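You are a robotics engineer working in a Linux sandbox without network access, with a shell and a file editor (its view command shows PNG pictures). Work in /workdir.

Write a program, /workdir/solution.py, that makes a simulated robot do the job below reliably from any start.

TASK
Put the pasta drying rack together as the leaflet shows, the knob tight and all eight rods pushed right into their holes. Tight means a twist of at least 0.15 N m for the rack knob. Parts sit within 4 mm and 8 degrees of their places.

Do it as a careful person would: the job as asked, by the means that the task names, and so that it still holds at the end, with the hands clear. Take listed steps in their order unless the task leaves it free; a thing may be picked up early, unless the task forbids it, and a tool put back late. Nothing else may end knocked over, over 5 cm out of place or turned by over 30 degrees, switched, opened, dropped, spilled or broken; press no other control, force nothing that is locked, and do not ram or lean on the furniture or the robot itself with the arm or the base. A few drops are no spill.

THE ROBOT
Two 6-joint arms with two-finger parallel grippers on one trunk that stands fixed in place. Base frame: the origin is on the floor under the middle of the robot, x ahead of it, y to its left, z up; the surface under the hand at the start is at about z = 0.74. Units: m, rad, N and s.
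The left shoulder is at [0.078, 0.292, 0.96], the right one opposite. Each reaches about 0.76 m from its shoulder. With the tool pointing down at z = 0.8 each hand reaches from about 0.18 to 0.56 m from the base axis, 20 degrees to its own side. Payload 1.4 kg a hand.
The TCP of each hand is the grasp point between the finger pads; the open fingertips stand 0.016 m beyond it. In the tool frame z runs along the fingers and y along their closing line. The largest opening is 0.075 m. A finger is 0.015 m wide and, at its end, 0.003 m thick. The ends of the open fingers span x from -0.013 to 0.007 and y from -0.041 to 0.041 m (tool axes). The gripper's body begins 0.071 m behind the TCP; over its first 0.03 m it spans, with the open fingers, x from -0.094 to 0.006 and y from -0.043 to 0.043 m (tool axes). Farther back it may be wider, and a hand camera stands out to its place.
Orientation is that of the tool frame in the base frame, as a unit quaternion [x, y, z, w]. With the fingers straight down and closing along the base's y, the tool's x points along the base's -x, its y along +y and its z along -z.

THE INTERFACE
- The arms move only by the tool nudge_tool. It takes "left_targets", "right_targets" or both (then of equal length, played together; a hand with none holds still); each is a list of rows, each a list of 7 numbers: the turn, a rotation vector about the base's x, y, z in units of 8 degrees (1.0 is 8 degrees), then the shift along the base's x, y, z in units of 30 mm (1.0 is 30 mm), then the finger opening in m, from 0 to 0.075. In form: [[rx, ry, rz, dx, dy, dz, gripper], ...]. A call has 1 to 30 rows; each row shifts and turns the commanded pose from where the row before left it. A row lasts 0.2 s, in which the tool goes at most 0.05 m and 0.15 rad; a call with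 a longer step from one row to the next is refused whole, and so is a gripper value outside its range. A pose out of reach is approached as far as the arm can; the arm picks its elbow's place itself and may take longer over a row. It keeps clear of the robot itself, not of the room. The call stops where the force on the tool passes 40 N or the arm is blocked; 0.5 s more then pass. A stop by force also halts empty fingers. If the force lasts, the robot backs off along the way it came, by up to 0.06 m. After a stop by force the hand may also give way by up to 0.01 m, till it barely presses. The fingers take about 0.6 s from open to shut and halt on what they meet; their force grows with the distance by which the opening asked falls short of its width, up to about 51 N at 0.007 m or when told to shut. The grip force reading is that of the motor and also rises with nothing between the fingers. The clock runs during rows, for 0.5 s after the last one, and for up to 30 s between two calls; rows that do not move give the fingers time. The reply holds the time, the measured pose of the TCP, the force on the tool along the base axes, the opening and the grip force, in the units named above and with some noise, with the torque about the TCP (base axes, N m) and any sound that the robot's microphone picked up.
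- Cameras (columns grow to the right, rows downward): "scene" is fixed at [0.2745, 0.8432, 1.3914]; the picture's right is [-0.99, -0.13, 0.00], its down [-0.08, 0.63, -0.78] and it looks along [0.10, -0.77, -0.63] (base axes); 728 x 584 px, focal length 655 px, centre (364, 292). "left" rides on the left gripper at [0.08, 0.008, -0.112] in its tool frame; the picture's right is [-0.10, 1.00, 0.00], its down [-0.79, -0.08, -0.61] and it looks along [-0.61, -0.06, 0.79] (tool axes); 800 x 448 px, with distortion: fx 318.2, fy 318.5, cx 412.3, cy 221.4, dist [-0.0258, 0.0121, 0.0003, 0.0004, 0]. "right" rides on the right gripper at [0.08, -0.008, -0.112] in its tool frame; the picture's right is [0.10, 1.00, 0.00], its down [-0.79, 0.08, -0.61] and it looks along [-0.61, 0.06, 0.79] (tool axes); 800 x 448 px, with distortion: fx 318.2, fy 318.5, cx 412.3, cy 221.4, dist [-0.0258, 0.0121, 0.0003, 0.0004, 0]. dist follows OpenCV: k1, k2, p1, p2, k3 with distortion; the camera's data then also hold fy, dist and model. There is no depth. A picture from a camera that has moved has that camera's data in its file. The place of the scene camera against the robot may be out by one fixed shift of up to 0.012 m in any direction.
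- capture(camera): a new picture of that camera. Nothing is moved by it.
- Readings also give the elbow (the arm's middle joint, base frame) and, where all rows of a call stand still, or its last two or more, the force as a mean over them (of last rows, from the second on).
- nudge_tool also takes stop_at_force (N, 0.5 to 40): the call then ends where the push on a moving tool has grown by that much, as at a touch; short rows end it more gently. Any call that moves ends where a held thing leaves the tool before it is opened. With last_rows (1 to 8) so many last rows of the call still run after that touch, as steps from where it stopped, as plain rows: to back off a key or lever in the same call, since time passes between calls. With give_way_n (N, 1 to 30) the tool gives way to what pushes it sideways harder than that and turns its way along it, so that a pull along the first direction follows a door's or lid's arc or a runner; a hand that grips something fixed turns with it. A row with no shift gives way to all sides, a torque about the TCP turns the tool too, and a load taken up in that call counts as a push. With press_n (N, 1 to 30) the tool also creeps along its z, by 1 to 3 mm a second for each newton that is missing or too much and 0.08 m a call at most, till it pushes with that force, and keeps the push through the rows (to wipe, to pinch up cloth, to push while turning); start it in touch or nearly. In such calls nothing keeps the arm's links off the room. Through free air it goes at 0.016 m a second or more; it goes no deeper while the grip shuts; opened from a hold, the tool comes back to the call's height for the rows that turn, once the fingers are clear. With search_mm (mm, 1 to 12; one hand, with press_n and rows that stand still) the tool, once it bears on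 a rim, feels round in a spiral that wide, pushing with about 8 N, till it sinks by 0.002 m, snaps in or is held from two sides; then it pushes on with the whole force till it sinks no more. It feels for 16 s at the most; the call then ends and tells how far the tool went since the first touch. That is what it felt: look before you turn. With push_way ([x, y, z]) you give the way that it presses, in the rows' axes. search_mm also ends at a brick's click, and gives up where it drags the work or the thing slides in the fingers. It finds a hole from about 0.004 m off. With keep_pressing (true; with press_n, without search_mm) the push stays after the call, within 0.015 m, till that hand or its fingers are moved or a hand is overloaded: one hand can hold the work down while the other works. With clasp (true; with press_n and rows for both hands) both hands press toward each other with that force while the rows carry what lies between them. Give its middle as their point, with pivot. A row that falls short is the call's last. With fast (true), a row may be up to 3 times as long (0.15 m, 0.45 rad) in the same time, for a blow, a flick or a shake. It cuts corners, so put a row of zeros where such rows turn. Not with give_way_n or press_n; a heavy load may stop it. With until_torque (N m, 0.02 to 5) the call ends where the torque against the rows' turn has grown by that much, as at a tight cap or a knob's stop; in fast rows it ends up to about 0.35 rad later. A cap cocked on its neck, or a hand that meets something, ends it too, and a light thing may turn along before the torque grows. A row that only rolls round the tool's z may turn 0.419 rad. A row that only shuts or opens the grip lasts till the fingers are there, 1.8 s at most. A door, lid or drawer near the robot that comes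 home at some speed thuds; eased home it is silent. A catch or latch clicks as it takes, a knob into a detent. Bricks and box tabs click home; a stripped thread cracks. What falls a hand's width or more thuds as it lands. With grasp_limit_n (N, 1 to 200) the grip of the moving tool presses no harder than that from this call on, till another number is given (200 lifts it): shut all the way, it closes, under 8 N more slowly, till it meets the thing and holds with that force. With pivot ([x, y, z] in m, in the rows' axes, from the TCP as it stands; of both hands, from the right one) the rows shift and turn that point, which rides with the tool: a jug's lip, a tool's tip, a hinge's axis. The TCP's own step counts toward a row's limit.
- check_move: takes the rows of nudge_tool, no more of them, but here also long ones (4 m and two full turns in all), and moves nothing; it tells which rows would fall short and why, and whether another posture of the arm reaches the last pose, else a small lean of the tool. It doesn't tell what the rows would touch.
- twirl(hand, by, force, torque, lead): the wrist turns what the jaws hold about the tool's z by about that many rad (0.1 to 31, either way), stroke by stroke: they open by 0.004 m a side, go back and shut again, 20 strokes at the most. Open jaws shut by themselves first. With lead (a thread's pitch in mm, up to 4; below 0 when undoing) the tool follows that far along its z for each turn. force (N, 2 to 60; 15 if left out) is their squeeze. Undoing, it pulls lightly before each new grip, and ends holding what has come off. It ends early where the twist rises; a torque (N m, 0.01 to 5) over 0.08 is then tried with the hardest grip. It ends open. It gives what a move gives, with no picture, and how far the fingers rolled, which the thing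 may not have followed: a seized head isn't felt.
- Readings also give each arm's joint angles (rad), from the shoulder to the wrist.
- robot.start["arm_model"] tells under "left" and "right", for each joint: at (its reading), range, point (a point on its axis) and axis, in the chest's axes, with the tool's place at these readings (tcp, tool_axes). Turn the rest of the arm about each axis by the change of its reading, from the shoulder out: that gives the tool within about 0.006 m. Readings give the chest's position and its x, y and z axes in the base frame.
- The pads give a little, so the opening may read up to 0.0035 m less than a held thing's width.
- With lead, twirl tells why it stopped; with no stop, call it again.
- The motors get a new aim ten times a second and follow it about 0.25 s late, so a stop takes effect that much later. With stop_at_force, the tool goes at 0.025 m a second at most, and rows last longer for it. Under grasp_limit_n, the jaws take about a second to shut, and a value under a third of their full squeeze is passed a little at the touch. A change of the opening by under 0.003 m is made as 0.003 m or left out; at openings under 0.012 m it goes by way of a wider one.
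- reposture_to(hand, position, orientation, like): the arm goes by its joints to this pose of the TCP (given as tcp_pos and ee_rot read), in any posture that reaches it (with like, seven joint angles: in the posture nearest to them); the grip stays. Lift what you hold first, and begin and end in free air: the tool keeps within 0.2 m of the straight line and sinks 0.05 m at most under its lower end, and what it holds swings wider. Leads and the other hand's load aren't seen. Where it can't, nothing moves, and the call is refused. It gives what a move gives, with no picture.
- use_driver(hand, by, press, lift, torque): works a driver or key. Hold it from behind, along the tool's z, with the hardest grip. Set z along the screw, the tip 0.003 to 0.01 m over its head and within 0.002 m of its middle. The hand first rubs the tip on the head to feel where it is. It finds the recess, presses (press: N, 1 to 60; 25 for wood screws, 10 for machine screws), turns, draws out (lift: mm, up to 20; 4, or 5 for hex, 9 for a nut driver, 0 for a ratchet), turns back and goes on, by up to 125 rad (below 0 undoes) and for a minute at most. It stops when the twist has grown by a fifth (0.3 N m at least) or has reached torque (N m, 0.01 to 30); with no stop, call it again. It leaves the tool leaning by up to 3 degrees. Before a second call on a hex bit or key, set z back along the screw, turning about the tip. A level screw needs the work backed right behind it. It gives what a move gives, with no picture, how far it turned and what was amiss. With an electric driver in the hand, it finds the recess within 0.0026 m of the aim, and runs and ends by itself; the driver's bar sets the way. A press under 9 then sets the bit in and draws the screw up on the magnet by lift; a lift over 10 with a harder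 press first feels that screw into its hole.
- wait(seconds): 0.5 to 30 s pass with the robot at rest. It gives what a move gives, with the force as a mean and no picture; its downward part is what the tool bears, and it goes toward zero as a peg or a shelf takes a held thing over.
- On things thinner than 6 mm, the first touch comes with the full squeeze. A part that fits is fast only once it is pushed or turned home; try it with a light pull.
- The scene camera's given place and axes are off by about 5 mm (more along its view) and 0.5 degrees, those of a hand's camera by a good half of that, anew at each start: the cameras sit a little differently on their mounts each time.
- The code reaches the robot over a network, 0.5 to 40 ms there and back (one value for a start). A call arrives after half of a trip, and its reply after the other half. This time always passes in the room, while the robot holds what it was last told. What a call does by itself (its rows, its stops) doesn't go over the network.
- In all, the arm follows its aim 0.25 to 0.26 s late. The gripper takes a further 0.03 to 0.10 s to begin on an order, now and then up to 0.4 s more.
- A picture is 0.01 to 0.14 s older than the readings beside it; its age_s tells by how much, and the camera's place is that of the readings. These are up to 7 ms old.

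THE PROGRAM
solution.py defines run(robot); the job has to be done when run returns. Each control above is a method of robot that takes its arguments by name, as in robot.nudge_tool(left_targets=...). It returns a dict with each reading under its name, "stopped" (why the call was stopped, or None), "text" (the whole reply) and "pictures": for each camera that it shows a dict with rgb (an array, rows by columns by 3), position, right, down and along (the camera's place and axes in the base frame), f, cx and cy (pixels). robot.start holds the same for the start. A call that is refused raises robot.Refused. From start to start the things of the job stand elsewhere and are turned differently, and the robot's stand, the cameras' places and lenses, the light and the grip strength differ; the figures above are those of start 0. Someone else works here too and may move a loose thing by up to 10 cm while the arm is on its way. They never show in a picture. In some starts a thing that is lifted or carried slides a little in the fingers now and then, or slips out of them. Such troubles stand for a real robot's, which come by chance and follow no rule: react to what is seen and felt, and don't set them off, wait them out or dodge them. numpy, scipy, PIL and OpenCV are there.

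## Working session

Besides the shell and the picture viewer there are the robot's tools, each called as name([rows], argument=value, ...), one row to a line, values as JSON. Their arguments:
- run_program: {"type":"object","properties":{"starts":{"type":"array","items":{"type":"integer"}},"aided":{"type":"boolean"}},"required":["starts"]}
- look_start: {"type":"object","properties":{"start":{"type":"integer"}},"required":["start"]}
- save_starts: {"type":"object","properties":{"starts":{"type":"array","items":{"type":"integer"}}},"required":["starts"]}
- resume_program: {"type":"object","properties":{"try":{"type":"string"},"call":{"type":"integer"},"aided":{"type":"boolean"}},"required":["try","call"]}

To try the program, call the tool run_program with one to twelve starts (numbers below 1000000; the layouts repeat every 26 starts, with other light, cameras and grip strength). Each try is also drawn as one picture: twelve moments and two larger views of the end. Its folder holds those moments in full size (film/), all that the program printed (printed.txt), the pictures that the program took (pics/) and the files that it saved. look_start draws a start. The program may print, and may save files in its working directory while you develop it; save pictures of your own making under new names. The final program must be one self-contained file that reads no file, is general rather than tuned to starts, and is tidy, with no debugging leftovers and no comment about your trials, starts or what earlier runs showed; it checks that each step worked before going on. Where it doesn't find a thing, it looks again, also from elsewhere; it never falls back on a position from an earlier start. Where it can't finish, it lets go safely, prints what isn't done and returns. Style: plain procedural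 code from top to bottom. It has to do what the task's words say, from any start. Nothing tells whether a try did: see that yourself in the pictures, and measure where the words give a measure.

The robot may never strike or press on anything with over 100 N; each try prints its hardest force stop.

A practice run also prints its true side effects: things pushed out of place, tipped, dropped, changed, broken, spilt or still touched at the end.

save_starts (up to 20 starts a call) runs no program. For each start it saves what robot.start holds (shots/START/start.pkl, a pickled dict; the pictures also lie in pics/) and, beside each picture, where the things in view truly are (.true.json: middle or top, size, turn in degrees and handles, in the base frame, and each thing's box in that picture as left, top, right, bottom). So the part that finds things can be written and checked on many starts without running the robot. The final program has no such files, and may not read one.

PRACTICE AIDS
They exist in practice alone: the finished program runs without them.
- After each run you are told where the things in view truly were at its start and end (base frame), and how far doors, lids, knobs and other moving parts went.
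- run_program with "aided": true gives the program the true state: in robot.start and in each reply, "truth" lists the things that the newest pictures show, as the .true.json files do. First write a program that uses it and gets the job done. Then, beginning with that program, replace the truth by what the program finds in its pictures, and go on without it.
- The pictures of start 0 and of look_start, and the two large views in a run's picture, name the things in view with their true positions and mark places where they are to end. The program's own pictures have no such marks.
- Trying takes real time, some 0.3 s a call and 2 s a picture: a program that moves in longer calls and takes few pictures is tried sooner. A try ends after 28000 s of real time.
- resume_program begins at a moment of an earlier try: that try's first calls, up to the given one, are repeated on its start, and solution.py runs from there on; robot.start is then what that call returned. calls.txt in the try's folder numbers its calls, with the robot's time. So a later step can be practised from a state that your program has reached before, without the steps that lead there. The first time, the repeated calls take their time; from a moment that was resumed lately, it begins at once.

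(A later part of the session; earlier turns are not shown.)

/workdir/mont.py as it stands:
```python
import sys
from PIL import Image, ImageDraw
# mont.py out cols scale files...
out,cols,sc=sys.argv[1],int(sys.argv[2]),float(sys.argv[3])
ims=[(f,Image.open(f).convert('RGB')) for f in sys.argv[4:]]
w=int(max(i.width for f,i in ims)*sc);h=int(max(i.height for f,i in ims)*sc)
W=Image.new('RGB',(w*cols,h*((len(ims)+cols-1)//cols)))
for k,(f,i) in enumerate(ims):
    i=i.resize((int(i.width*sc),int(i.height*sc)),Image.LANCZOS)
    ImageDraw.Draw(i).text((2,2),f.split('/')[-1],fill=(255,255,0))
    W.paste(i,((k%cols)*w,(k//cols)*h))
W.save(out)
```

```bash
cd /workdir; sed -n 140,400p src/task.py
```

```text
    carry(name, job_of(name), guides)
    take_view(False)
    look_twice()
    for rim in RIMS[name]:
        if rim == RIMS[name][0]:
            line_up(rim + OVER_RIM, 1 + (name == POST))
        elif off_seat(name)[1] > rim + OVER_RIM + 0.002:
            go_straight(hand, over_seat(name, rim + OVER_RIM), 0.12, False)
        for attempt in range(6):
            if attempt:
                shake_rack(0.002, 0.004)
                line_up(rim + OVER_RIM, 1 + (name == POST or attempt % 2 == 0))
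            if off_seat(name)[1] < rim or gets_past(name, rim):
                break
        else:
            raise Setback("the %s does not go on" % name)
    for height in np.linspace(off_seat(name)[1], 0.001, 1 + int(np.ceil(off_seat(name)[1] / 0.014)))[1:] if name != KNOB else ():
        go_straight(hand, over_seat(name, height), 0.12, False)
        if off_seat(name)[1] > height + 0.004:
            break
    let_go(name)
    shake_rack(0.002, 0.004)
    T = nearest_turn(name, seat(name))
    put(name, inv(where(under)) @ shifted(T, 0.007 * (name == KNOB) * UP), [0.001, 0.001, 0.004, 0.02, 0.02, 0.03], under)
    seen = max(look(camera, [name, *guides])[0] for camera in (OTHER[hand], hand))
    if seen < AGREES or not seated(name):
        forget(name)
        raise Setback("the %s does not sit in its place" % name)
    join_rack(name)


# ---------------------------------------------------------------- the knob

KNOB_OPENING, TWIST, MOST_TWIST = 0.046, 0.5, 0.75


def knob_arc(hand):
    """The cost, the lean and the headings of the widest clockwise stroke that a hand can make on the knob."""
    centre, options = where(KNOB)[:3, 3], []
    for half, lean in product((52, 44, 36, 28), (48, 56, 40)):
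        headings = bearing(hand, centre) + np.radians(np.linspace(half, -half, 15))
        cost = hold_costs(hand, KNOB_OPENING, knob_poses(np.radians(lean), headings), 0 * UP, obstacles([KNOB])).max()
        cost += (52 - half) / 6 + abs(lean - 48) / 16 + WORLD["chance"].uniform(0, 0.7 * WORLD["failures"])
        options.append((cost, np.radians(lean), headings))
    return min(options, key=lambda option: option[0])


def knob_poses(lean, headings):
    return pose(where(KNOB)[:3, 3] + 0.002 * UP, tool_axes(headings, lean))


def turning_hand():
    """The hand that can turn the knob best, with the lean and the headings of its stroke."""
    arcs = {hand: knob_arc(hand) for hand in SIDE}
    hand = min(SIDE, key=lambda hand: arcs[hand][0])
    if np.isinf(arcs[hand][0]):
        raise Setback("no hand can turn the %s" % KNOB)
    return hand, *arcs[hand][1:]


def hold_foot(hand, coming):
    """Takes the foot by the end of a bar, clear of the other arm's coming joint angles."""
    options = []
    for name, S, lean in product((LOWER, UPPER), symmetries(LOWER), (28, 35, 45, 52)):
        G = S @ pose([-0.08, 0, 0.004], tool_axes(0, np.radians(lean)))
        cost = hold_costs(hand, 0.06, (where(name) @ G)[None], 0 * UP, obstacles([name]))[0]
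        if np.isfinite(cost):
            apart = arm_gaps(hand, *arm_balls(hand, reached(hand, [where(name) @ G]), 0.06), coming)[0]
            options.append((cost + 100 * max(0.06 - apart, 0) + abs(lean - 45) / 20, name, G))
    if not options:
        raise Setback("the %s hand cannot hold the foot" % hand)
    take_hold(hand, *min(options, key=lambda option: option[0])[1:])


def check_knob(hand):
    """How high the knob stands over its seat."""
    shake_rack(0.003, 0.004)
    loosen(KNOB, [0.0002, 0.0002, 0.002, 0.003, 0.003, 0])
    if look(hand, [KNOB, GREEN, POST, SPACER])[0] < ABSENT:
        raise Setback("the %s is not on the post" % KNOB)
    return off_seat(KNOB)[1]


def tighten():
    """Screws the knob down stroke by stroke, while the other hand holds the foot, until two strokes in a row meet the twist."""
    hand, lean, headings = turning_hand()
    stand_back(hand)
    hold_foot(OTHER[hand], reached(hand, knob_poses(lean, headings)))
    shake_rack(0.002, 0.003)
    reach_for(hand, KNOB, inv(where(KNOB)) @ knob_poses(lean, headings[0]), KNOB_OPENING)
    stops = 0
    for stroke in range(40):
        grip(hand, 0.0)
        if abs(ARMS[hand]["width"] - WIDTH[KNOB] + 0.001) > 0.004:
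            raise Setback("the fingers have missed the %s" % KNOB)
        stopped = follow({hand: rows_through(hand, knob_poses(lean, headings[1:]), 0.5 if stops else 0.9)}, False, until_torque=TWIST)["stopped"]
        stops = stops + 1 if stopped else 0
        ARMS[hand]["opening"] = KNOB_OPENING
        T = tool_pose(hand)
        back = headings[wrap(headings - np.arctan2(T[1, 2], T[0, 2])) > -0.02][::-1]
        follow({hand: rows_through(hand, knob_poses(lean, back if len(back) else headings[:1]), 1.0)}, fingers_first=True)
        height = check_knob(hand) if stopped or stroke % 5 == 4 else None
        if stopped and ("torque" not in stopped or height > 0.002):
            raise Setback("the hand was stopped before the %s was down" % KNOB)
        if stops == 2:
            break
    else:
        raise Setback("the %s has not come tight" % KNOB)
    WORLD["tight"] = True
    grip(OTHER[hand], 0.06)
    back_off(SIDE)
    shake_rack(0.003, 0.003)
    look(OTHER[hand], [LOWER, UPPER, POST])


def turn_rack(angle):
    """Turns the whole rack clockwise by its knob, which only makes that tighter."""
    hand, lean, headings = turning_hand()
    stand_back(OTHER[hand])
    sweep = min(angle + 0.03, headings[0] - headings[-1])
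    headings = headings.mean() + np.linspace(sweep / 2, -sweep / 2, 15)
    take_hold(hand, KNOB, inv(where(KNOB)) @ knob_poses(lean, headings[0]))
    start, centre, before = where(LOWER), where(KNOB)[:3, 3], tool_pose(hand)
    follow({hand: rows_through(hand, knob_poses(lean, headings[1:]), 0.5)}, False, until_torque=MOST_TWIST)
    turned = yaw_of(tool_pose(hand)[:3, :3] @ before[:3, :3].T) + 0.03
    THINGS[LOWER]["T"] = swung(start, centre, turned)
    shake_rack(0.005, 0.003)
    grip(hand, approach_opening(KNOB))
    back_off([hand])
    pic = picture(hand)
    if min(compare(pic, [GREEN, RED, KNOB, SPACER])[:2]) < AGREES:
        if not relocate_rack(pic, [swung(start, centre, part) for part in np.linspace(turned, 0, 2 + int(abs(turned) / 0.17))]):
            raise Setback("the rack has not turned as it should")


# ---------------------------------------------------------------- the rods

def opposite(hole):
    return hole[0], (hole[1] + 2) % 4


def turn_needed(hole):
    """The clockwise angle that would bring a hole, or the one opposite, to face left."""
    out = -hole_pose(hole, 0)[:3, 2]
    return (np.arctan2(out[1], out[0]) - np.pi / 2 + 0.22) % np.pi - 0.22


def open_holes():
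    """The holes still to be filled or pushed home, of the red hub first."""
    holes = [[(hub, side) for side in range(4) if (hub, side) not in WORLD["home"]] for hub in (RED, GREEN)]
    return holes[0] or holes[1]


def mouth_of(hole):
    """The middle of a hole's opening, with z pointing in."""
    return hole_pose(hole, 0) @ pose([0, 0, ROD_HALF])


def tip_in(rod, hole):
    """Where a rod's tip lies in a hole: across it, both ways, and in depth."""
    T, mouth = where(rod), mouth_of(hole)
    return apply(inv(mouth), T[:3, 3] + ROD_HALF * np.sign(T[:3, 2] @ mouth[:3, 2]) * T[:3, 2])


def choose_rod(hand):
    """The rod that a hand holds already or can best take to its hole; one that lies in the way of the foot goes first."""
    options = []
    for rod in sorted(set(RODS) - set(WORLD["holes"].values()) - set(WORLD["chosen"].values())):
        if carrier(rod):
            cost = -100 if carrier(rod) == hand else 100
        else:
            cost = min(plan_transfer(rod, rod_job(rod, hand))[0], 20) - 10 * SIDE[hand] * np.clip(where(rod)[1, 3] - where(RED)[1, 3], -0.1, 0.1)
            cost -= 30 * (clearance(rod, where(rod), foot_boxes(12)) < 0.005 and can_take(rod, obstacles([rod])))
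        options.append((cost, rod))
    return min(options)[1]


def retake_rod(hand, hole):
    """Takes hold of a rod that sits in its hole."""
    rod = WORLD["holes"][hole]
    relabel(rod, where(rod) @ pose(R=rx(np.pi * (where(rod)[:3, 2] @ hole_pose(hole, 0)[:3, 2] < 0))))
    job = rod_job(rod, hand)
    costs, poses = grasp_costs(hand, rod, where(rod) @ symmetries(rod)[:36], job["way"] / 2, job["boxes"])
    best = np.argmin(costs + grasps(rod)[1])
    relabel(rod, poses[best])
    take_hold(hand, rod, grasps(rod)[0][best])
    take_over(hand, rod)
    del WORLD["holes"][hole]
    WORLD["home"] = WORLD["home"] - {hole}
    return rod


def sight_tip(rod, hole):
    """Measures a held rod's tip and the hole ahead of it, which show between the fingers; returns how well the rack agrees with the picture."""
    pic, hub = picture(carrier(rod)), hole[0]
    agreed = max(check_hold(rod, [hub, POST, LOWER, UPPER], pic))
    mouth, T = mouth_of(hole), where(rod)
    if agreed > AGREES and tip_in(rod, hole)[2] < 0.001:
        face = project(pic, apply(inv(camera_state(pic)[0]) @ mouth, ring(0.009, 0, count=24)))[None]
        colour, light = pic["maps"]["loose " + SHAPES[hub]["colour"]], np.log(pic["smooth"] + 4).mean(2)
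        light -= np.average(lookup(light, face), weights=lookup(colour, face) + 1e-6)
        dark = ramp(light, -0.25, -0.85)
        paint = colour * (1 - dark)
        wood = cv2.dilate(pic["maps"]["loose wood"] * ramp(light, -0.2, 0.3), np.ones((3, 3))) * (1 - dark - paint)
        loosen(hub, [0.0004, 0.0004, 0.0002, 0, 0, 0.015])
        measure_arc(pic, hub, apply(mouth, 0.001 * UP), mouth[:3, 2], dark, paint)
        measure_arc(pic, rod, apply(T, (ROD_HALF - 0.001) * UP), T[:3, 2], wood, dark + paint)
    return agreed


def push_pair():
    """Pushes two rods into opposite holes at once, so that each holds the rack against the other. Later tries aim a little to one side."""
    pair, aside = WORLD["pair"], dict.fromkeys(SIDE, np.zeros(2))

    def aim(hand, depth):
        T = hole_pose(pair[hand], depth) @ pose([*aside[hand] * (depth < 0.005), 0])
        return tool_for(rods[hand], nearest_turn(rods[hand], T))

    def depth_of(hand):
        return tip_in(rods[hand], pair[hand])[2]

    def look_at_tips(hands):
        if max(sight_tip(rods[hand], pair[hand]) for hand in hands) < AGREES:
            raise Setback("the rack is not where it was")

    def push(force):
        paths = {hand: reached(hand, [aim(hand, depth_of(hand) + 0.001)] * 3) for hand in SIDE}
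        follow(paths, False, {hand: np.append(force * hole_pose(pair[hand], 0)[:3, 2], np.zeros(3)) for hand in SIDE})

    rods = {hand: carried(hand)[0] for hand in SIDE if carried(hand)}
    outside = list(rods)
    shake_rack(0.002, 0.003)
    for hand in outside:
        carry(rods[hand], rod_job(rods[hand], hand), [pair[hand][0], POST])
        sight_tip(rods[hand], pair[hand])
    rods.update({hand: retake_rod(hand, pair[hand]) for hand in SIDE if hand not in outside})
    for attempt in range(6):
        if outside:
            aside.update({hand: WORLD["chance"].uniform(-1, 1, 2) * 0.0015 * (attempt + WORLD["failures"] > 1) for hand in outside})
            follow({hand: straight_rows(hand, aim(hand, -0.007), 0.2) for hand in outside}, not attempt)
            shake_rack(0.001 * attempt, 0.002 + 0.003 * attempt)
            for _ in range(2):
                look_at_tips(outside)
                settle({hand: (aim(hand, -0.005), apply(THINGS[rods[hand]]["T"], ROD_HALF * UP),
                               allowing(0.0005, 0.0015, 0.02, hole_pose(pair[hand], 0)[:3, 2])) for hand in outside})
            for depth in (0.004, 0.01):
                follow({hand: straight_rows(hand, aim(hand, depth), 0.1) for hand in outside}, False)
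        for force in (2, 4, 6, 8, 9, 2):
            push(force)
        if depth_of("left") + depth_of("right") > 2 * HOLE_DEPTH - 0.006:
            break
        shake_rack(0.005, 0.015)
        look_at_tips(SIDE)
        outside = [hand for hand in SIDE if depth_of(hand) < 0.008]
        follow({hand: [true_joints(hand)] * 2 for hand in SIDE}, False)
    else:
        raise Setback("a rod does not go into the %s" % pair["left"][0])
    for hand, rod in rods.items():
        if slipped_out(rod):
            raise Setback("a rod has slipped out of the fingers")
    for hand, rod in rods.items():
```

```bash
cd /workdir; sed -n 400,640p src/task.py
```

```text
    for hand, rod in rods.items():
        ARMS[hand]["opening"] = approach_opening(rod)
        sit_in(rod, pair[hand], HOLE_DEPTH, 0.0007)
    WORLD["chosen"], WORLD["home"] = {}, WORLD["home"] | set(pair.values())
    play({hand: [ARMS[hand]["aim"]] for hand in SIDE})
    back_off(SIDE)
    shake_rack(0.004, 0.006)
    check_rods([rod for hand, rod in rods.items() if unseen(hand, [rod])])


def sit_in(rod, hole, depth, doubt):
    """From now on a rod counts as sitting in a hole, where it may droop a little."""
    middle = mouth_of(hole) @ pose([0, 0, depth / 2])
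    T = displaced(middle, np.append(np.zeros(3), 0.05 * np.cross(middle[:3, 2], UP))) @ pose([0, 0, depth / 2 - ROD_HALF])
    put(rod, inv(where(hole[0])) @ T, np.zeros(6), hole[0])
    loosen(rod, [0.0003, 0.0003, doubt, 0.02, 0.02, 0], middle)
    WORLD["holes"][hole] = rod


def unseen(camera, rods):
    """Measures rods in their holes, and returns those that the camera does not show there."""
    return [rod for rod, score in zip(rods, look(camera, [*rods, RED, GREEN, POST])) if score < AGREES]


def standing_out():
    """The holes whose rods have been pushed home but do not look it."""
    return {hole for hole in WORLD["home"] if tip_in(WORLD["holes"][hole], hole)[2] < HOLE_DEPTH - 0.0025}


def check_rods(lost):
    """Looks from more places at the rods that have not been seen in their holes or that stand out, and notes which still do."""
    for view, camera in enumerate(["scene", *SIDE, *SIDE]):
        rods = sorted({*lost, *(WORLD["holes"][hole] for hole in standing_out())})
        if not rods:
            break
        if camera in SIDE:
            stand_back(OTHER[camera])
            watch(camera, rods, where(rods[view % len(rods)])[:3, 3], anew=view > 2)
        for hole, rod in WORLD["holes"].items():
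            if rod in lost:
                sit_in(rod, hole, HOLE_DEPTH - 0.001, 0.001 * (2 + view))
        lost = [rod for rod in unseen(camera, rods) if rod in lost]
    for rod in lost:
        forget(rod)
    WORLD["home"] = WORLD["home"] - standing_out()
    if lost:
        raise Setback("a rod is not in its hole")


def work_on_rods():
    """Does one step towards filling the next two holes: turns the rack, fetches a rod, or pushes the pair home."""
    hole = min(open_holes(), key=turn_needed)
    held = [name for hand in SIDE for name in carried(hand)]
    if turn_needed(hole) > (0.45 if held else 0.2):
        WORLD["chosen"] = {}
        return move_aside(held[0]) if held else turn_rack(turn_needed(hole))
    hole = hole if hole_pose(hole, 0)[1, 2] < 0 else opposite(hole)
    WORLD["pair"] = {"left": hole, "right": opposite(hole)}
    for hand in SIDE:
        if WORLD["pair"][hand] in WORLD["holes"]:
            WORLD["chosen"].pop(hand, None)
        elif WORLD["chosen"].get(hand) not in loose() + held:
            WORLD["chosen"][hand] = choose_rod(hand)
    for name in held:
        if name not in WORLD["chosen"].values() or not ready(name):
            return move_aside(name)
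    waiting = [rod for rod in WORLD["chosen"].values() if rod not in held]
    return fetch(waiting[0]) if waiting else push_pair()


def inspect():
    """Looks the finished rack over from both sides."""
    doubtful = set(RODS)
    for hole, rod in WORLD["holes"].items():
        sit_in(rod, hole, HOLE_DEPTH, 0.002)
    for hand in SIDE:
        stand_back(OTHER[hand])
        watch(hand, RODS, where(SPACER)[:3, 3] + [0, 0.05 * SIDE[hand], 0])
        doubtful &= set(unseen(hand, RODS))
    check_rods(sorted(doubtful))
    WORLD["inspected"] = not open_holes()


# ---------------------------------------------------------------- the whole job

MOST_IDLE_STEPS = 30


def search_on_rack(pic):
    """Looks whether the part that is due, or a rod, has come to rest on the rack itself."""
    due = [name for name in STACK if name not in WORLD["rack"]]
    if due and due[0] in missing() and due[0] != LOWER:
        name = due[0]
        tries = [try_place(pic, name, shifted(seat(name), height * UP), [0.002, 0.002, 0.004, 0.05, 0.05, 0.1])
                 for height in np.arange(0, RIMS[name][0] + OVER_RIM, 0.007)]
        score, T = max(tries, key=lambda found: found[0])
        if score > 0.72:
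            put(name, T, [0.002, 0.002, 0.003, 0.03, 0.03, 0.05])
            measure(pic, [name] + WORLD["rack"])
    for hole in product((RED, GREEN), range(4)) if WORLD["pair"] else ():
        rods = [name for name in missing() if name in RODS]
        if rods and hole not in WORLD["holes"]:
            tries = [try_place(pic, rods[0], hole_pose(hole, depth), [0.003, 0.004, 0.004, 0.06, 0.06, 0.06]) for depth in (0.01, 0.018)]
            if max(score for score, _ in tries) > 0.75:
                sit_in(rods[0], hole, 0.012, 0.004)
                measure(pic, [rods[0], hole[0]])


def search_rack(pic):
    """Looks for the rack near the place where a picture does not show it."""
    T = where(LOWER)
    places = [place for place in likely_places(pic, LOWER, lying(LOWER)[0], 4) if np.linalg.norm(place[:2] - T[:2, 3]) < 0.13]
    turns = np.arange(4 if WORLD["holes"] else 2 if UPPER in WORLD["rack"] else 1) * np.pi / 2
    shake_rack(0.006, 0.003)
    relocate_rack(pic, [T] + [pose([x, y, T[2, 3]], rz(yaw + extra)) for x, y, yaw in places for extra in turns])


def take_stock(pic):
    """Measures everything in a picture, and looks for the parts that are missing or that it does not show where they were."""
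    scores = measure(pic, [name for name in known() if not carrier(name)])
    if np.mean([scores[name] for name in WORLD["rack"] if name in scores] or [1]) < 0.45:
        search_rack(pic)
    nudged = [name for name in loose() if scores.get(name, 1) < AGREES]
    for name in nudged:
        loosen(name, [0.004, 0.004, 0, 0, 0, 0.04])
    again = measure(pic, nudged, 0.75)
    doubtful = {name: THINGS.pop(name) for name in nudged if scores[name] < 0.45 and again.get(name, 1) < 0.75}
    if WORLD["rack"]:
        search_on_rack(pic)
    search_missing(pic, True)
    THINGS.update({name: thing for name, thing in doubtful.items() if name not in THINGS and not overlaps(name, thing["T"])})


def find_missing():
    """Looks for lost parts from ever other places."""
    for index, hand in product(range(len(OVERVIEWS)), SIDE):
        T = overview_pose(hand, index)
        if missing() and gaps(hand, reached(hand, T), OPEN, obstacles(carried(hand)), load_balls(hand)) > 0.02:
            stand_back(OTHER[hand])
            travel(hand, T)
            take_stock(picture(hand))
            if missing():
                take_stock(picture("scene"))
    if missing():
        raise Setback("not found: %s" % ", ".join(missing()))


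def get_clear():
    """After a setback, frees each hand from what it touches; a part that it still holds stays in it."""
    for hand in SIDE:
        for name in carried(hand):
            if slipped_out(name):
                forget(name)
        near = gaps(hand, true_joints(hand), ARMS[hand]["width"], obstacles(carried(hand)), load_balls(hand)) < 0.012
        if near and carried(hand):
            go_straight(hand, shifted(tool_pose(hand), way_out(carried(hand)[0])), 0.2, False)
        elif near:
            grip(hand, min(OPEN, ARMS[hand]["width"] + 0.02))
            back_off([hand])
    if WORLD["rack"]:
        shake_rack(0.008, 0.004)
    for hand in SIDE:
        take_stock(picture(hand))


def next_step():
    """Does the next thing that the job needs."""
    take_stock(picture("scene"))
    find_missing()
    due = [name for name in STACK if name not in WORLD["rack"]]
    held = [name for hand in SIDE for name in carried(hand)]
    if due:
        name = due[0]
        first = (blockers() or out_of_reach_later()) if name in (LOWER, UPPER) and not held else []
        if held and held[0] != name:
            move_aside(held[0])
        elif name != LOWER and not held and seated(name):
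            join_rack(name)
        elif first:
            move_aside(first[0]) if can_take(first[0], obstacles(first[:1])) else make_way(first[0])
        elif ready(name):
            lay_lower_bar() if name == LOWER else fit_on(name)
        else:
            fetch(name)
    elif not WORLD["tight"]:
        tighten()
    elif open_holes():
        work_on_rods()
    else:
        inspect()


def give_up():
    """Puts down what the hands hold and says what is not done."""
    for hand in SIDE:
        try:
            get_clear()
            for name in carried(hand):
                move_aside(name)
        except (Setback, WORLD["robot"].Refused) as trouble:
            print("While putting things down:", trouble)
    left = ["the %s is not in place" % name for name in STACK if name not in WORLD["rack"]]
    left += ["the knob is not tight"] * (not WORLD["tight"]) + ["%d rods are not home" % (8 - len(WORLD["home"]))] * (len(WORLD["home"]) < 8)
    print("Not done:", "; ".join(left) or "the last look over the rack")


def run(robot):
    begin(robot)
    work(robot)


def work(robot):
    most_done, idle, shaken = 0, 0, False
    while not WORLD["inspected"] and idle < MOST_IDLE_STEPS:
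        try:
            if WORLD["site"] is None:
                survey()
                choose_site()
            if shaken:
                get_clear()
            next_step()
            shaken = False
        except (Setback, robot.Refused) as trouble:
            print("Setback:", trouble)
            shaken, WORLD["failures"] = True, WORLD["failures"] + 1
        done, idle = len(WORLD["rack"]) + len(WORLD["home"]) + WORLD["tight"], idle + 1
        if done > most_done:
            most_done, idle, WORLD["failures"] = done, 0, 0
    if WORLD["inspected"]:
        print("The rack is together, its knob tight and its eight rods home.")
    else:
        give_up()
    for hand in SIDE:
        try:
            stand_back(hand)
        except (Setback, robot.Refused) as trouble:
            print("While standing back:", trouble)
```

```bash
cd /workdir; ls runs/049_start139/ov | awk -F_ '$1>=586 && $1<=645' | tr '\n' ' '; python3 mont.py tmp/m139.png 2 0.9 runs/049_start139/ov/592_left.jpg runs/049_start139/ov/604_left.jpg runs/049_start139/ov/614_left.jpg runs/049_start139/ov/628_left.jpg
```

```text
587_left.jpg 592_left.jpg 593_scene.jpg 596_right.jpg 601_right.jpg 602_scene.jpg 604_left.jpg 605_left.jpg 607_right.jpg 608_right.jpg 610_left.jpg 611_right.jpg 614_left.jpg 615_right.jpg 628_left.jpg 629_right.jpg 630_scene.jpg 633_left.jpg 636_right.jpg 639_left.jpg 642_right.jpg 643_left.jpg 644_right.jpg 645_scene.jpg 
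```

View /workdir/tmp/m139.png

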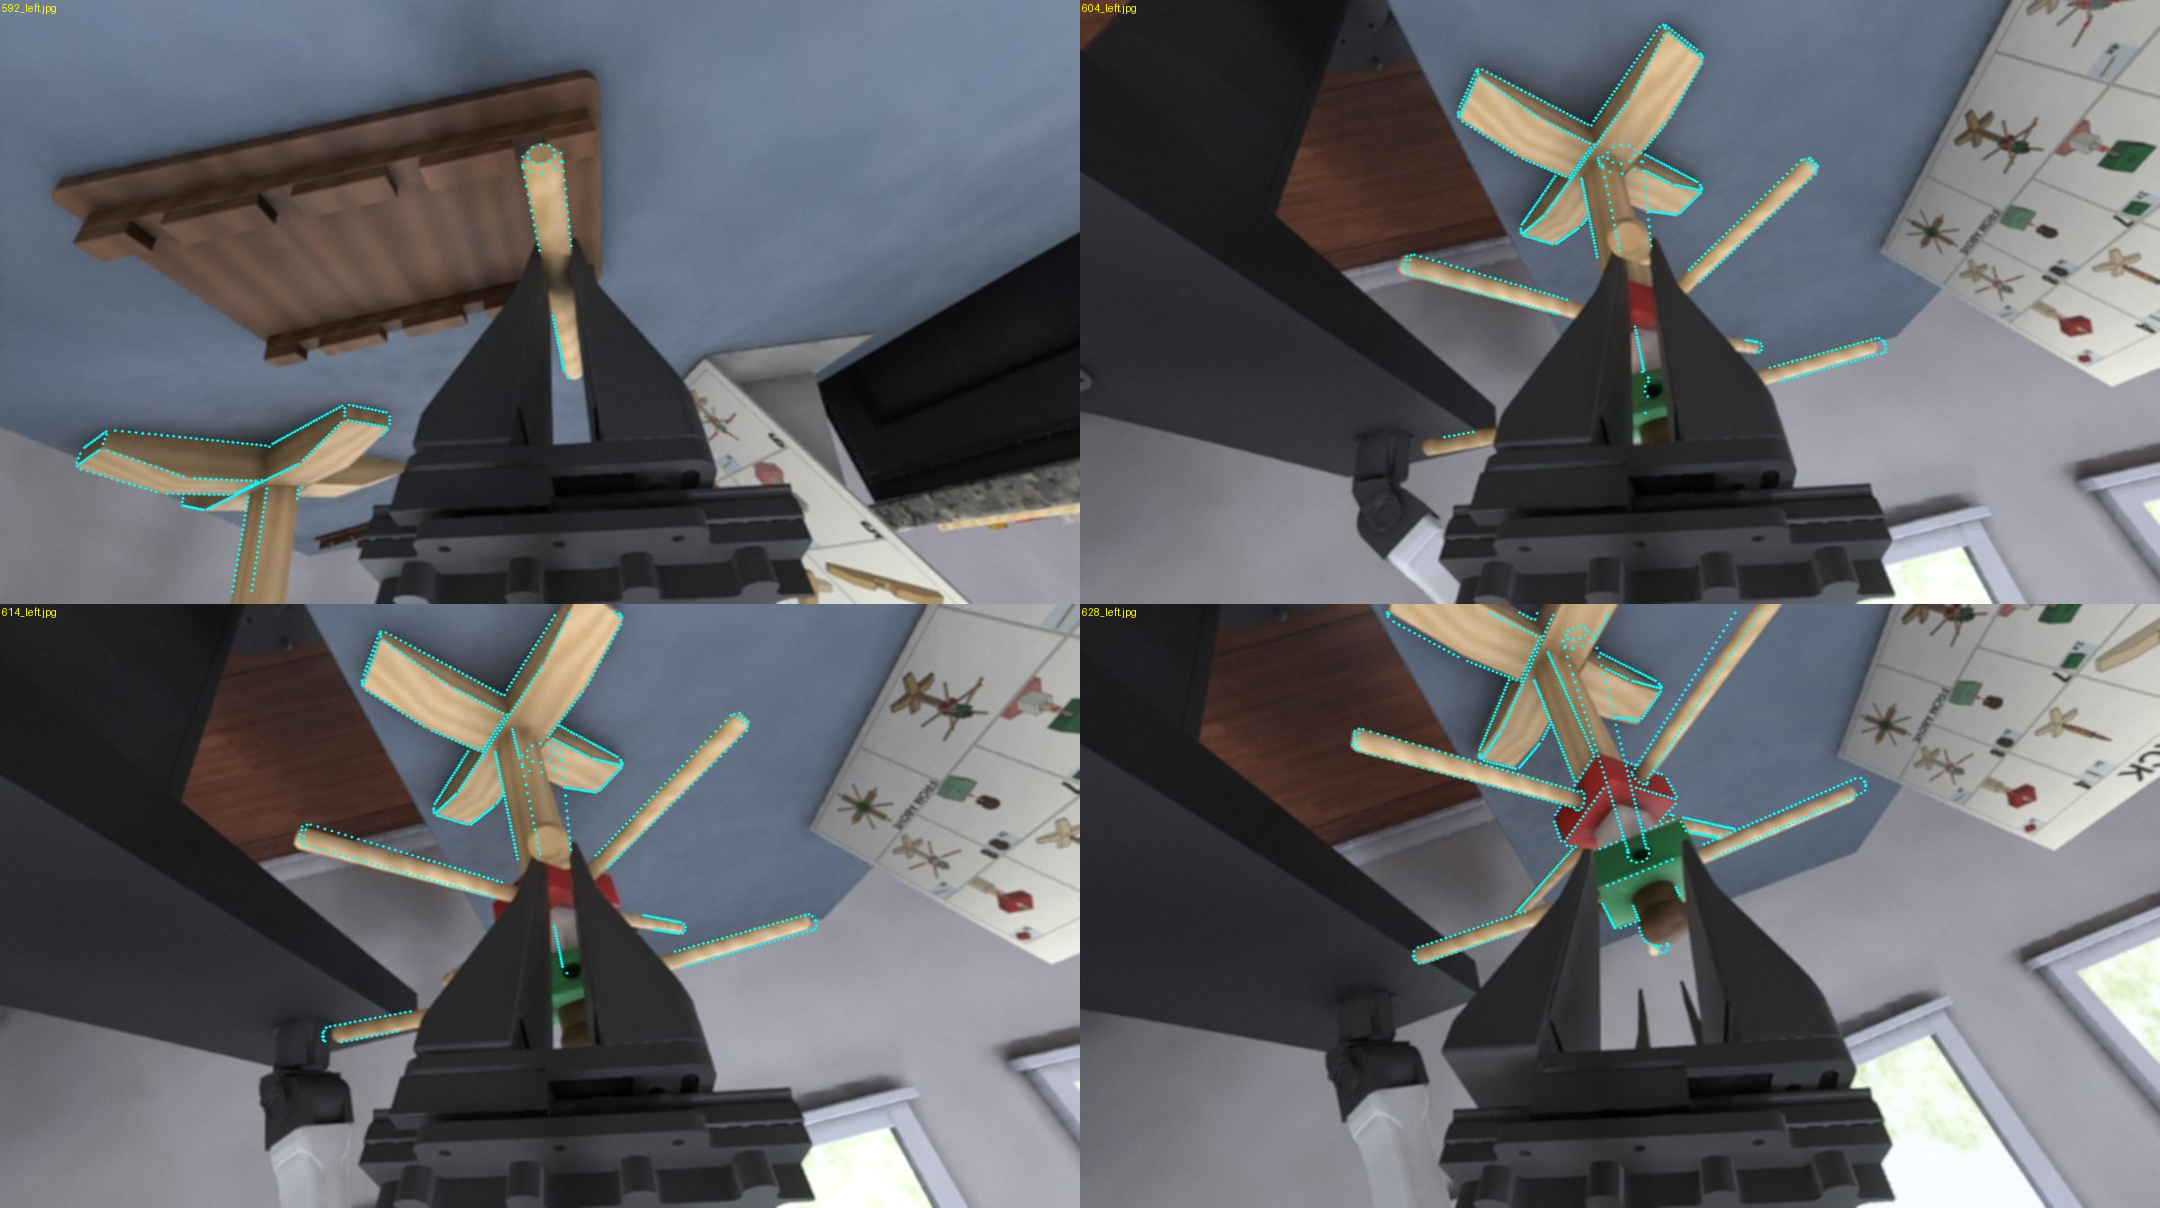

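```bash
cd /workdir; sed -n 1,250p src/handling.py
```

```text
# ---------------------------------------------------------------- choosing how to hold a part and where to put it

STACK = [LOWER, UPPER, POST, RED, SPACER, GREEN, KNOB]
WIDTH = {LOWER: 0.04, UPPER: 0.04, POST: 0.026, RED: 0.0586, GREEN: 0.0586, SPACER: 0.028, KNOB: 0.031, **dict.fromkeys(RODS, 0.01)}
SEAT = {UPPER: (LOWER, pose(R=rz(np.pi / 2))), POST: (UPPER, pose([0, 0, 0.014 - POST_SHOULDER])),
        RED: (POST, pose([0, 0, POST_COLLAR + 0.012])), SPACER: (POST, pose([0, 0, POST_COLLAR + 0.041])),
        GREEN: (POST, pose([0, 0, POST_COLLAR + 0.07], rz(np.pi / 4))), KNOB: (POST, pose([0, 0, POST_COLLAR + 0.098]))}
HOVER = {LOWER: 0.035, UPPER: 0.034, POST: 0.046, RED: 0.111, SPACER: 0.087, GREEN: 0.053, KNOB: 0.029}
LIFT = 0.035 * UP
FOOT_RADIUS, HOLE_DEPTH, DIP = 0.122, 0.019, 0.007


@lru_cache(maxsize=None)
def symmetries(name):
    """The turns after which a part looks the same."""
    count = 2 if name in (LOWER, UPPER) else 36 if name in RODS + [KNOB] else 4
    turns = rz(2 * np.pi * np.arange(count) / count)
    return pose(R=np.vstack([turns, turns @ rx(np.pi)]) if name in RODS + [RED, SPACER, GREEN] else turns)


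def nearest_turn(name, T):
    """Of the poses in which a part looks as it does in T, the one nearest to how it lies."""
    poses, R = T @ symmetries(name), where(name)[:3, :3]
    T = poses[(poses[:, :3, :3] * R).sum((1, 2)).argmax()]
    return T @ pose(R=rz(yaw_of(T[:3, :3].T @ R))) if name in RODS + [KNOB] else T


def approach_opening(name):
    return min(OPEN, WIDTH[name] + 0.02)


@lru_cache(maxsize=None)
def grasps(name):
    """The tool's poses in a part's frame at which the part can be held, and their costs.

    A spot gives a point on the part as it lies, how far the TCP stays short of it, the tool's heading and a cost."""
    height, R = lying(name)[0][:2]
    if name in (LOWER, UPPER):
        spots = [(-0.042, 0, 0, 0, 0), (0.042, 0, 0, 0, 0), (-0.065, 0, 0, 0, 1), (-0.085, -0.002, 0.004, 0, 3)]
        leans, best = range(-14, 57, 7), 21
    elif name == POST:
        spots = [(x, 0, 0, heading, abs(x) * 12) for x in (-0.06, -0.03, -0.012, 0.005, 0.022) for heading in (0, np.pi)]
        leans, best = range(-30, 51, 5), -10
    elif name in RODS:
        spots = [(-0.023, 0, 0.008, 0, 0), (-0.023, 0, 0.011, 0, 0.4), (-0.023, 0.002, 0.013, 0, 1.5)]
        leans, best = range(0, 56, 5), 20
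    else:
        x, z = {SPACER: (-0.006, 0.006), KNOB: (0, 0.005)}.get(name, (-0.018, 0.003))
        spots = [(0, 0.003 * (name == KNOB), 0, 0, 0), (0.6 * x, 0.6 * z, 0.006, 0, 0.6), (x, z, 0.011, 0, 2)]
        leans, best = [*range(-50, -8, 14), *range(-8, 61, 4), *range(70, 150, 10)], 44
    found, balls = [], hand_balls(approach_opening(name))
    for (x, z, short, heading, cost), lean in product(spots, np.radians(leans)):
        G = backed(pose([x, 0, z], tool_axes(heading, lean)), short)
        tip = G[2, 3] - 0.016 * np.cos(lean) - 0.006 * abs(np.sin(lean))
        G = pose(R=R.T) @ shifted(G, max(0.0035 - height - tip, 0) * UP)
        if (box_distance(apply(G, balls[:, :3]), part_boxes(name, np.eye(4))) - balls[:, 3]).min() > 0.002:
            found.append((G, cost + min(((np.degrees(lean) - best) / (14 if name in RODS else 30)) ** 2, 5)))
    return tuple(np.array(column) for column in zip(*found))


def hold_costs(hand, opening, T, way, boxes, lenient=False):
    """The cost of holding something at each of the tool's poses: the hand comes or goes along its fingers, and moves with it along a way."""
    costs = np.full(T.shape[:-2], np.inf)
    usable = (T[..., 2, 2] < 0.4) & (solve_arm(hand, T)[1] > -0.25)
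    if usable.any():
        T = T[usable]
        Q, room = joints_for(hand, np.stack([T, backed(T, 0.025), backed(T, 0.055), shifted(T, way / 2), shifted(T, way)], 1))
        room, gap = room.min(1), np.full(len(T), -1.0)
        inside = room > (0.018 if lenient else 0.035)
        if inside.any():
            gap[inside] = gaps(hand, Q[inside], opening, boxes).min(1)
        strain = 0.006 / np.maximum(room, 0.03) ** 2 + 0.3 * (Q[:, 0, 4] - np.pi / 2) ** 2 + 1.5 * T[:, 2, 1] ** 2
        costs[usable] = np.where(gap > (-0.002 if lenient else 0.001), strain + 400 * np.maximum(0.003 - gap, 0), np.inf)
    return costs


def grasp_costs(hand, name, poses, way, boxes, among=slice(None)):
    """For each grasp, the least cost of holding a part at one of the poses, and that pose."""
    costs = hold_costs(hand, approach_opening(name), poses[:, None] @ grasps(name)[0][among], way, boxes)
    return costs.min(0), poses[costs.argmin(0)]


def pick_costs(hand, name, boxes):
    """For each grasp, the cost of taking a part from where it lies, and its pose for that. Setbacks make the choice vary."""
    costs, poses = grasp_costs(hand, name, where(name) @ symmetries(name), way_out(name), boxes)
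    return costs + grasps(name)[1] + WORLD["chance"].uniform(0, 0.7 * WORLD["failures"], len(costs)), poses


def can_take(name, boxes):
    return any(np.isfinite(pick_costs(hand, name, boxes)[0]).any() for hand in SIDE)


def loose():
    """The parts that lie about."""
    return [name for name in known() if not THINGS[name]["parent"] and name not in WORLD["rack"]]


def seat(name):
    """The pose in which a part belongs: on the part under it or, before that one is in place, over the site."""
    if name == LOWER:
        return WORLD["site"]
    under, T = SEAT[name]
    return (where(under) if under in WORLD["rack"] else seat(under)) @ T


def hole_pose(hole, depth):
    """The pose of a rod whose tip is so deep in a hole; a hole is a hub and the number of its side."""
    hub, side = hole
    return where(hub) @ pose(R=rz(side * np.pi / 2)) @ pose([HUB_HALF - depth + ROD_HALF, 0, 0], ry(-np.pi / 2))


def way_out(name):
    """The straight move that takes a part clear of what it lies on or sits in."""
    T = where(name)
    if name in SEAT and WORLD["rack"]:
        off = T[:3, 3] - seat(name)[:3, 3]
        if np.hypot(off[0], off[1]) < 0.015 and abs(T[2, 2]) > 0.9:
            return max(HOVER[name] - off[2], 0.005) * UP
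    if name in RODS and RED in WORLD["rack"] and T[2, 3] > TABLE + 0.12:
        off = (T[:3, 3] - where(RED)[:3, 3]) * [1, 1, 0]
        return np.clip(0.12 - np.linalg.norm(off), 0.005, 0.04) * unit(off)
    return LIFT


def spot_job(name, T):
    """A job names a part's goals, the way back from them, what stands about, and the hands that may do it."""
    return {"goals": T @ symmetries(name), "way": LIFT, "boxes": obstacles([name]), "hands": list(SIDE)}


def rod_job(name, hand, skip=()):
    """The job of taking a rod to the hand's next hole; the hand keeps to its side of the rack."""
    T = hole_pose(WORLD["pair"][hand], HOLE_DEPTH)
    middle = pose(where(RED)[:3, 3] + 0.2 * UP, T[:3, :3]), np.array([0.25, 0.12, 0.022])
    return {"goals": T @ symmetries(name)[:36], "way": -0.044 * T[:3, 2], "boxes": obstacles([name, *skip]) + [middle], "hands": [hand]}


def job_of(name, skip=()):
    """The job of taking a part to where it belongs, among the things as they will stand by then."""
    if name in RODS:
        hands = [hand for hand, rod in WORLD["chosen"].items() if rod == name]
        return rod_job(name, hands[0], skip) if hands else dict(spot_job(name, where(name)), hands=[])
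    before = [part for part in STACK[:STACK.index(name)] if part not in WORLD["rack"]]
    boxes = obstacles([name, *before, *skip]) + [box for part in before for box in part_boxes(part, seat(part))]
    return {"goals": seat(name) @ symmetries(name), "way": HOVER[name] * UP, "boxes": boxes, "hands": list(SIDE)}


def goal_costs(hand, name, job):
    return grasp_costs(hand, name, job["goals"], job["way"], job["boxes"])[0]


def tool_for(name, T):
    """The tool's pose at which the part that it holds lies at T."""
    return T @ inv(THINGS[name]["T"])


def held_cost(name, job):
    """The cost of taking a part to a goal as it is held, and that goal. Where the fingertips would touch down first, it is let go a little early."""
    for early in (0, 0.008) if job["way"][2] > 0.01 else (0,):
        tools = shifted(tool_for(name, job["goals"]), early * UP)
        costs = hold_costs(carrier(name), approach_opening(name), tools, job["way"], job["boxes"], True) + 600 * early
        if np.isfinite(costs).any():
            break
    return costs.min() if carrier(name) in job["hands"] else np.inf, job["goals"][costs.argmin()]


def plan_transfer(name, job):
    """The best way to take a part from where it lies to a goal: the cost, the hand, the grasp and the part's pose for it."""
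    plans = []
    for hand in job["hands"]:
        costs, poses = pick_costs(hand, name, job["boxes"])
        costs = costs + goal_costs(hand, name, job)
        plans.append((costs.min(), hand, grasps(name)[0][costs.argmin()], poses[costs.argmin()]))
    return min(plans, key=lambda plan: plan[0])


def foot_boxes(count=2):
    """The foot at its site, as a cross or, with more bars, as the circle in which it turns."""
    return [box for k in range(count) for box in part_boxes(LOWER, WORLD["site"] @ pose(R=rz(k * np.pi / count)))]


def clearance(name, poses, boxes):
    """How far a part at each of the poses would be from the boxes."""
    balls = SHAPES[name]["balls"]
    return (box_distance(balls[:, :3] @ poses[..., :3, :3].swapaxes(-1, -2) + poses[..., None, :3, 3], boxes) - balls[:, 3]).min(-1)


def free_places(name, keep_off):
    """Poses in which a part could be put down clear of everything and of the rack's site, each with a cost, the best first."""
    edge, low, high = WORLD["table"]
    ways = lying(name)[name in RODS:] if name in RODS or abs(where(name)[2, 2]) < 0.8 else lying(name)[:1]
    chance, places = WORLD["chance"], []
    for number, (height, R, length, _, period) in enumerate(ways):
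        spots = chance.uniform([max(edge + 0.03, 0.24), low, TABLE + height], [0.68, high, TABLE + height], (5000, 3))
        yaws = chance.uniform(0, period, len(spots))
        poses = pose(spots, rz(yaws) @ R)
        gap = clearance(name, poses, obstacles([name]) + foot_boxes(12 if name in RODS else 2) + keep_off)
        reach = length * np.abs(rz(yaws)[:, :2, 0])
        beyond = np.maximum(edge + reach[:, 0] - spots[:, 0], np.maximum(low - spots[:, 1], spots[:, 1] - high) + reach[:, 1])
        costs = 2 * np.linalg.norm(spots - where(name)[:3, 3], axis=1) + 40 * np.maximum(0.04 - gap, 0) + 30 * np.maximum(beyond + 0.02, 0)
        places += [(costs[i] + 0.5 * number, poses[i]) for i in np.flatnonzero((gap > 0.014) & (beyond < 0.025))]
    return sorted(places, key=lambda place: place[0])


def plan_detour(name, job, keep_off=()):
    """The cost and the pose of a place on the table to which a part can be taken, and from which it can best be taken on to a goal."""
    def leg(T, ends, boxes):
        least = np.inf
        for hand, costs in ends.items():
            among = [i for i in np.argsort(costs)[:16] if np.isfinite(costs[i])]
            if among:
                least = min(least, (grasp_costs(hand, name, T @ symmetries(name), LIFT, boxes, among)[0] + costs[among]).min())
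        return least

    boxes = obstacles([name])
    firsts = {hand: pick_costs(hand, name, boxes)[0] for hand in SIDE if not carrier(name)}
    lasts = {hand: np.minimum(goal_costs(hand, name, job), 15) + grasps(name)[1] for hand in job["hands"]}
    floor = min([costs.min() for costs in firsts.values()], default=0.0)
    best, places = (np.inf, None), free_places(name, list(keep_off))
    for cost, T in places[:60] + places[60::max(1, len(places) // 300)]:
        if cost + floor < best[0] - 0.7:
            cost += min(leg(T, lasts, job["boxes"]), 20)
            if cost + floor < best[0]:
                cost += leg(T, firsts, boxes) if firsts else held_cost(name, spot_job(name, T))[0]
                best = min(best, (cost, T), key=lambda option: option[0])
    return best


def dipping_poses(point, turns):
    """The tool's poses in which the shut fingertips' lowest spot is at a point, for those turns that let the fingers rise steeply from there."""
    balls = hand_balls(0.0)
    centres = balls[:, :3] @ turns.swapaxes(1, 2)
    bottoms = centres[..., 2] - balls[:, 3]
    tips = centres[np.arange(len(turns)), bottoms.argmin(1)] - balls[0, 3] * UP
    return pose(point - tips, turns)[bottoms[:, balls[:, 2] < -0.01].min(1) > bottoms.min(1) + DIP]


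def drawing_holds(name, ahead, back):
    """The holds by which a far part can be drawn back along a direction: a pinch, a fingertip behind it or a fingertip in its hole.

    Each gives the tool's poses, the opening, how far the tool sinks on the way, and a cost. The spacer tips over when drawn by its hole."""
    T, light, holds = where(name), name in (SPACER, KNOB), []
    top = np.append(T[:2, 3], 2 * T[2, 3] - TABLE)
    heading, lean, roll = np.radians(list(product((0, 20, -20, 40, -40), range(30, 71, 4), (0, 30, -30, 50, -50, 68, -68)))).T
    turns = tool_axes(ahead + heading, lean, roll)
    holed = name in (RED, GREEN, SPACER) and abs(T[2, 2]) > 0.9
    if holed:
        holds.append((dipping_poses(top - DIP * UP, turns), 0.0, 0.016 * light, 16 * light))
    for x in (-0.06, 0.06) if name in (LOWER, UPPER) else (0,) if light or not holed else ():
```

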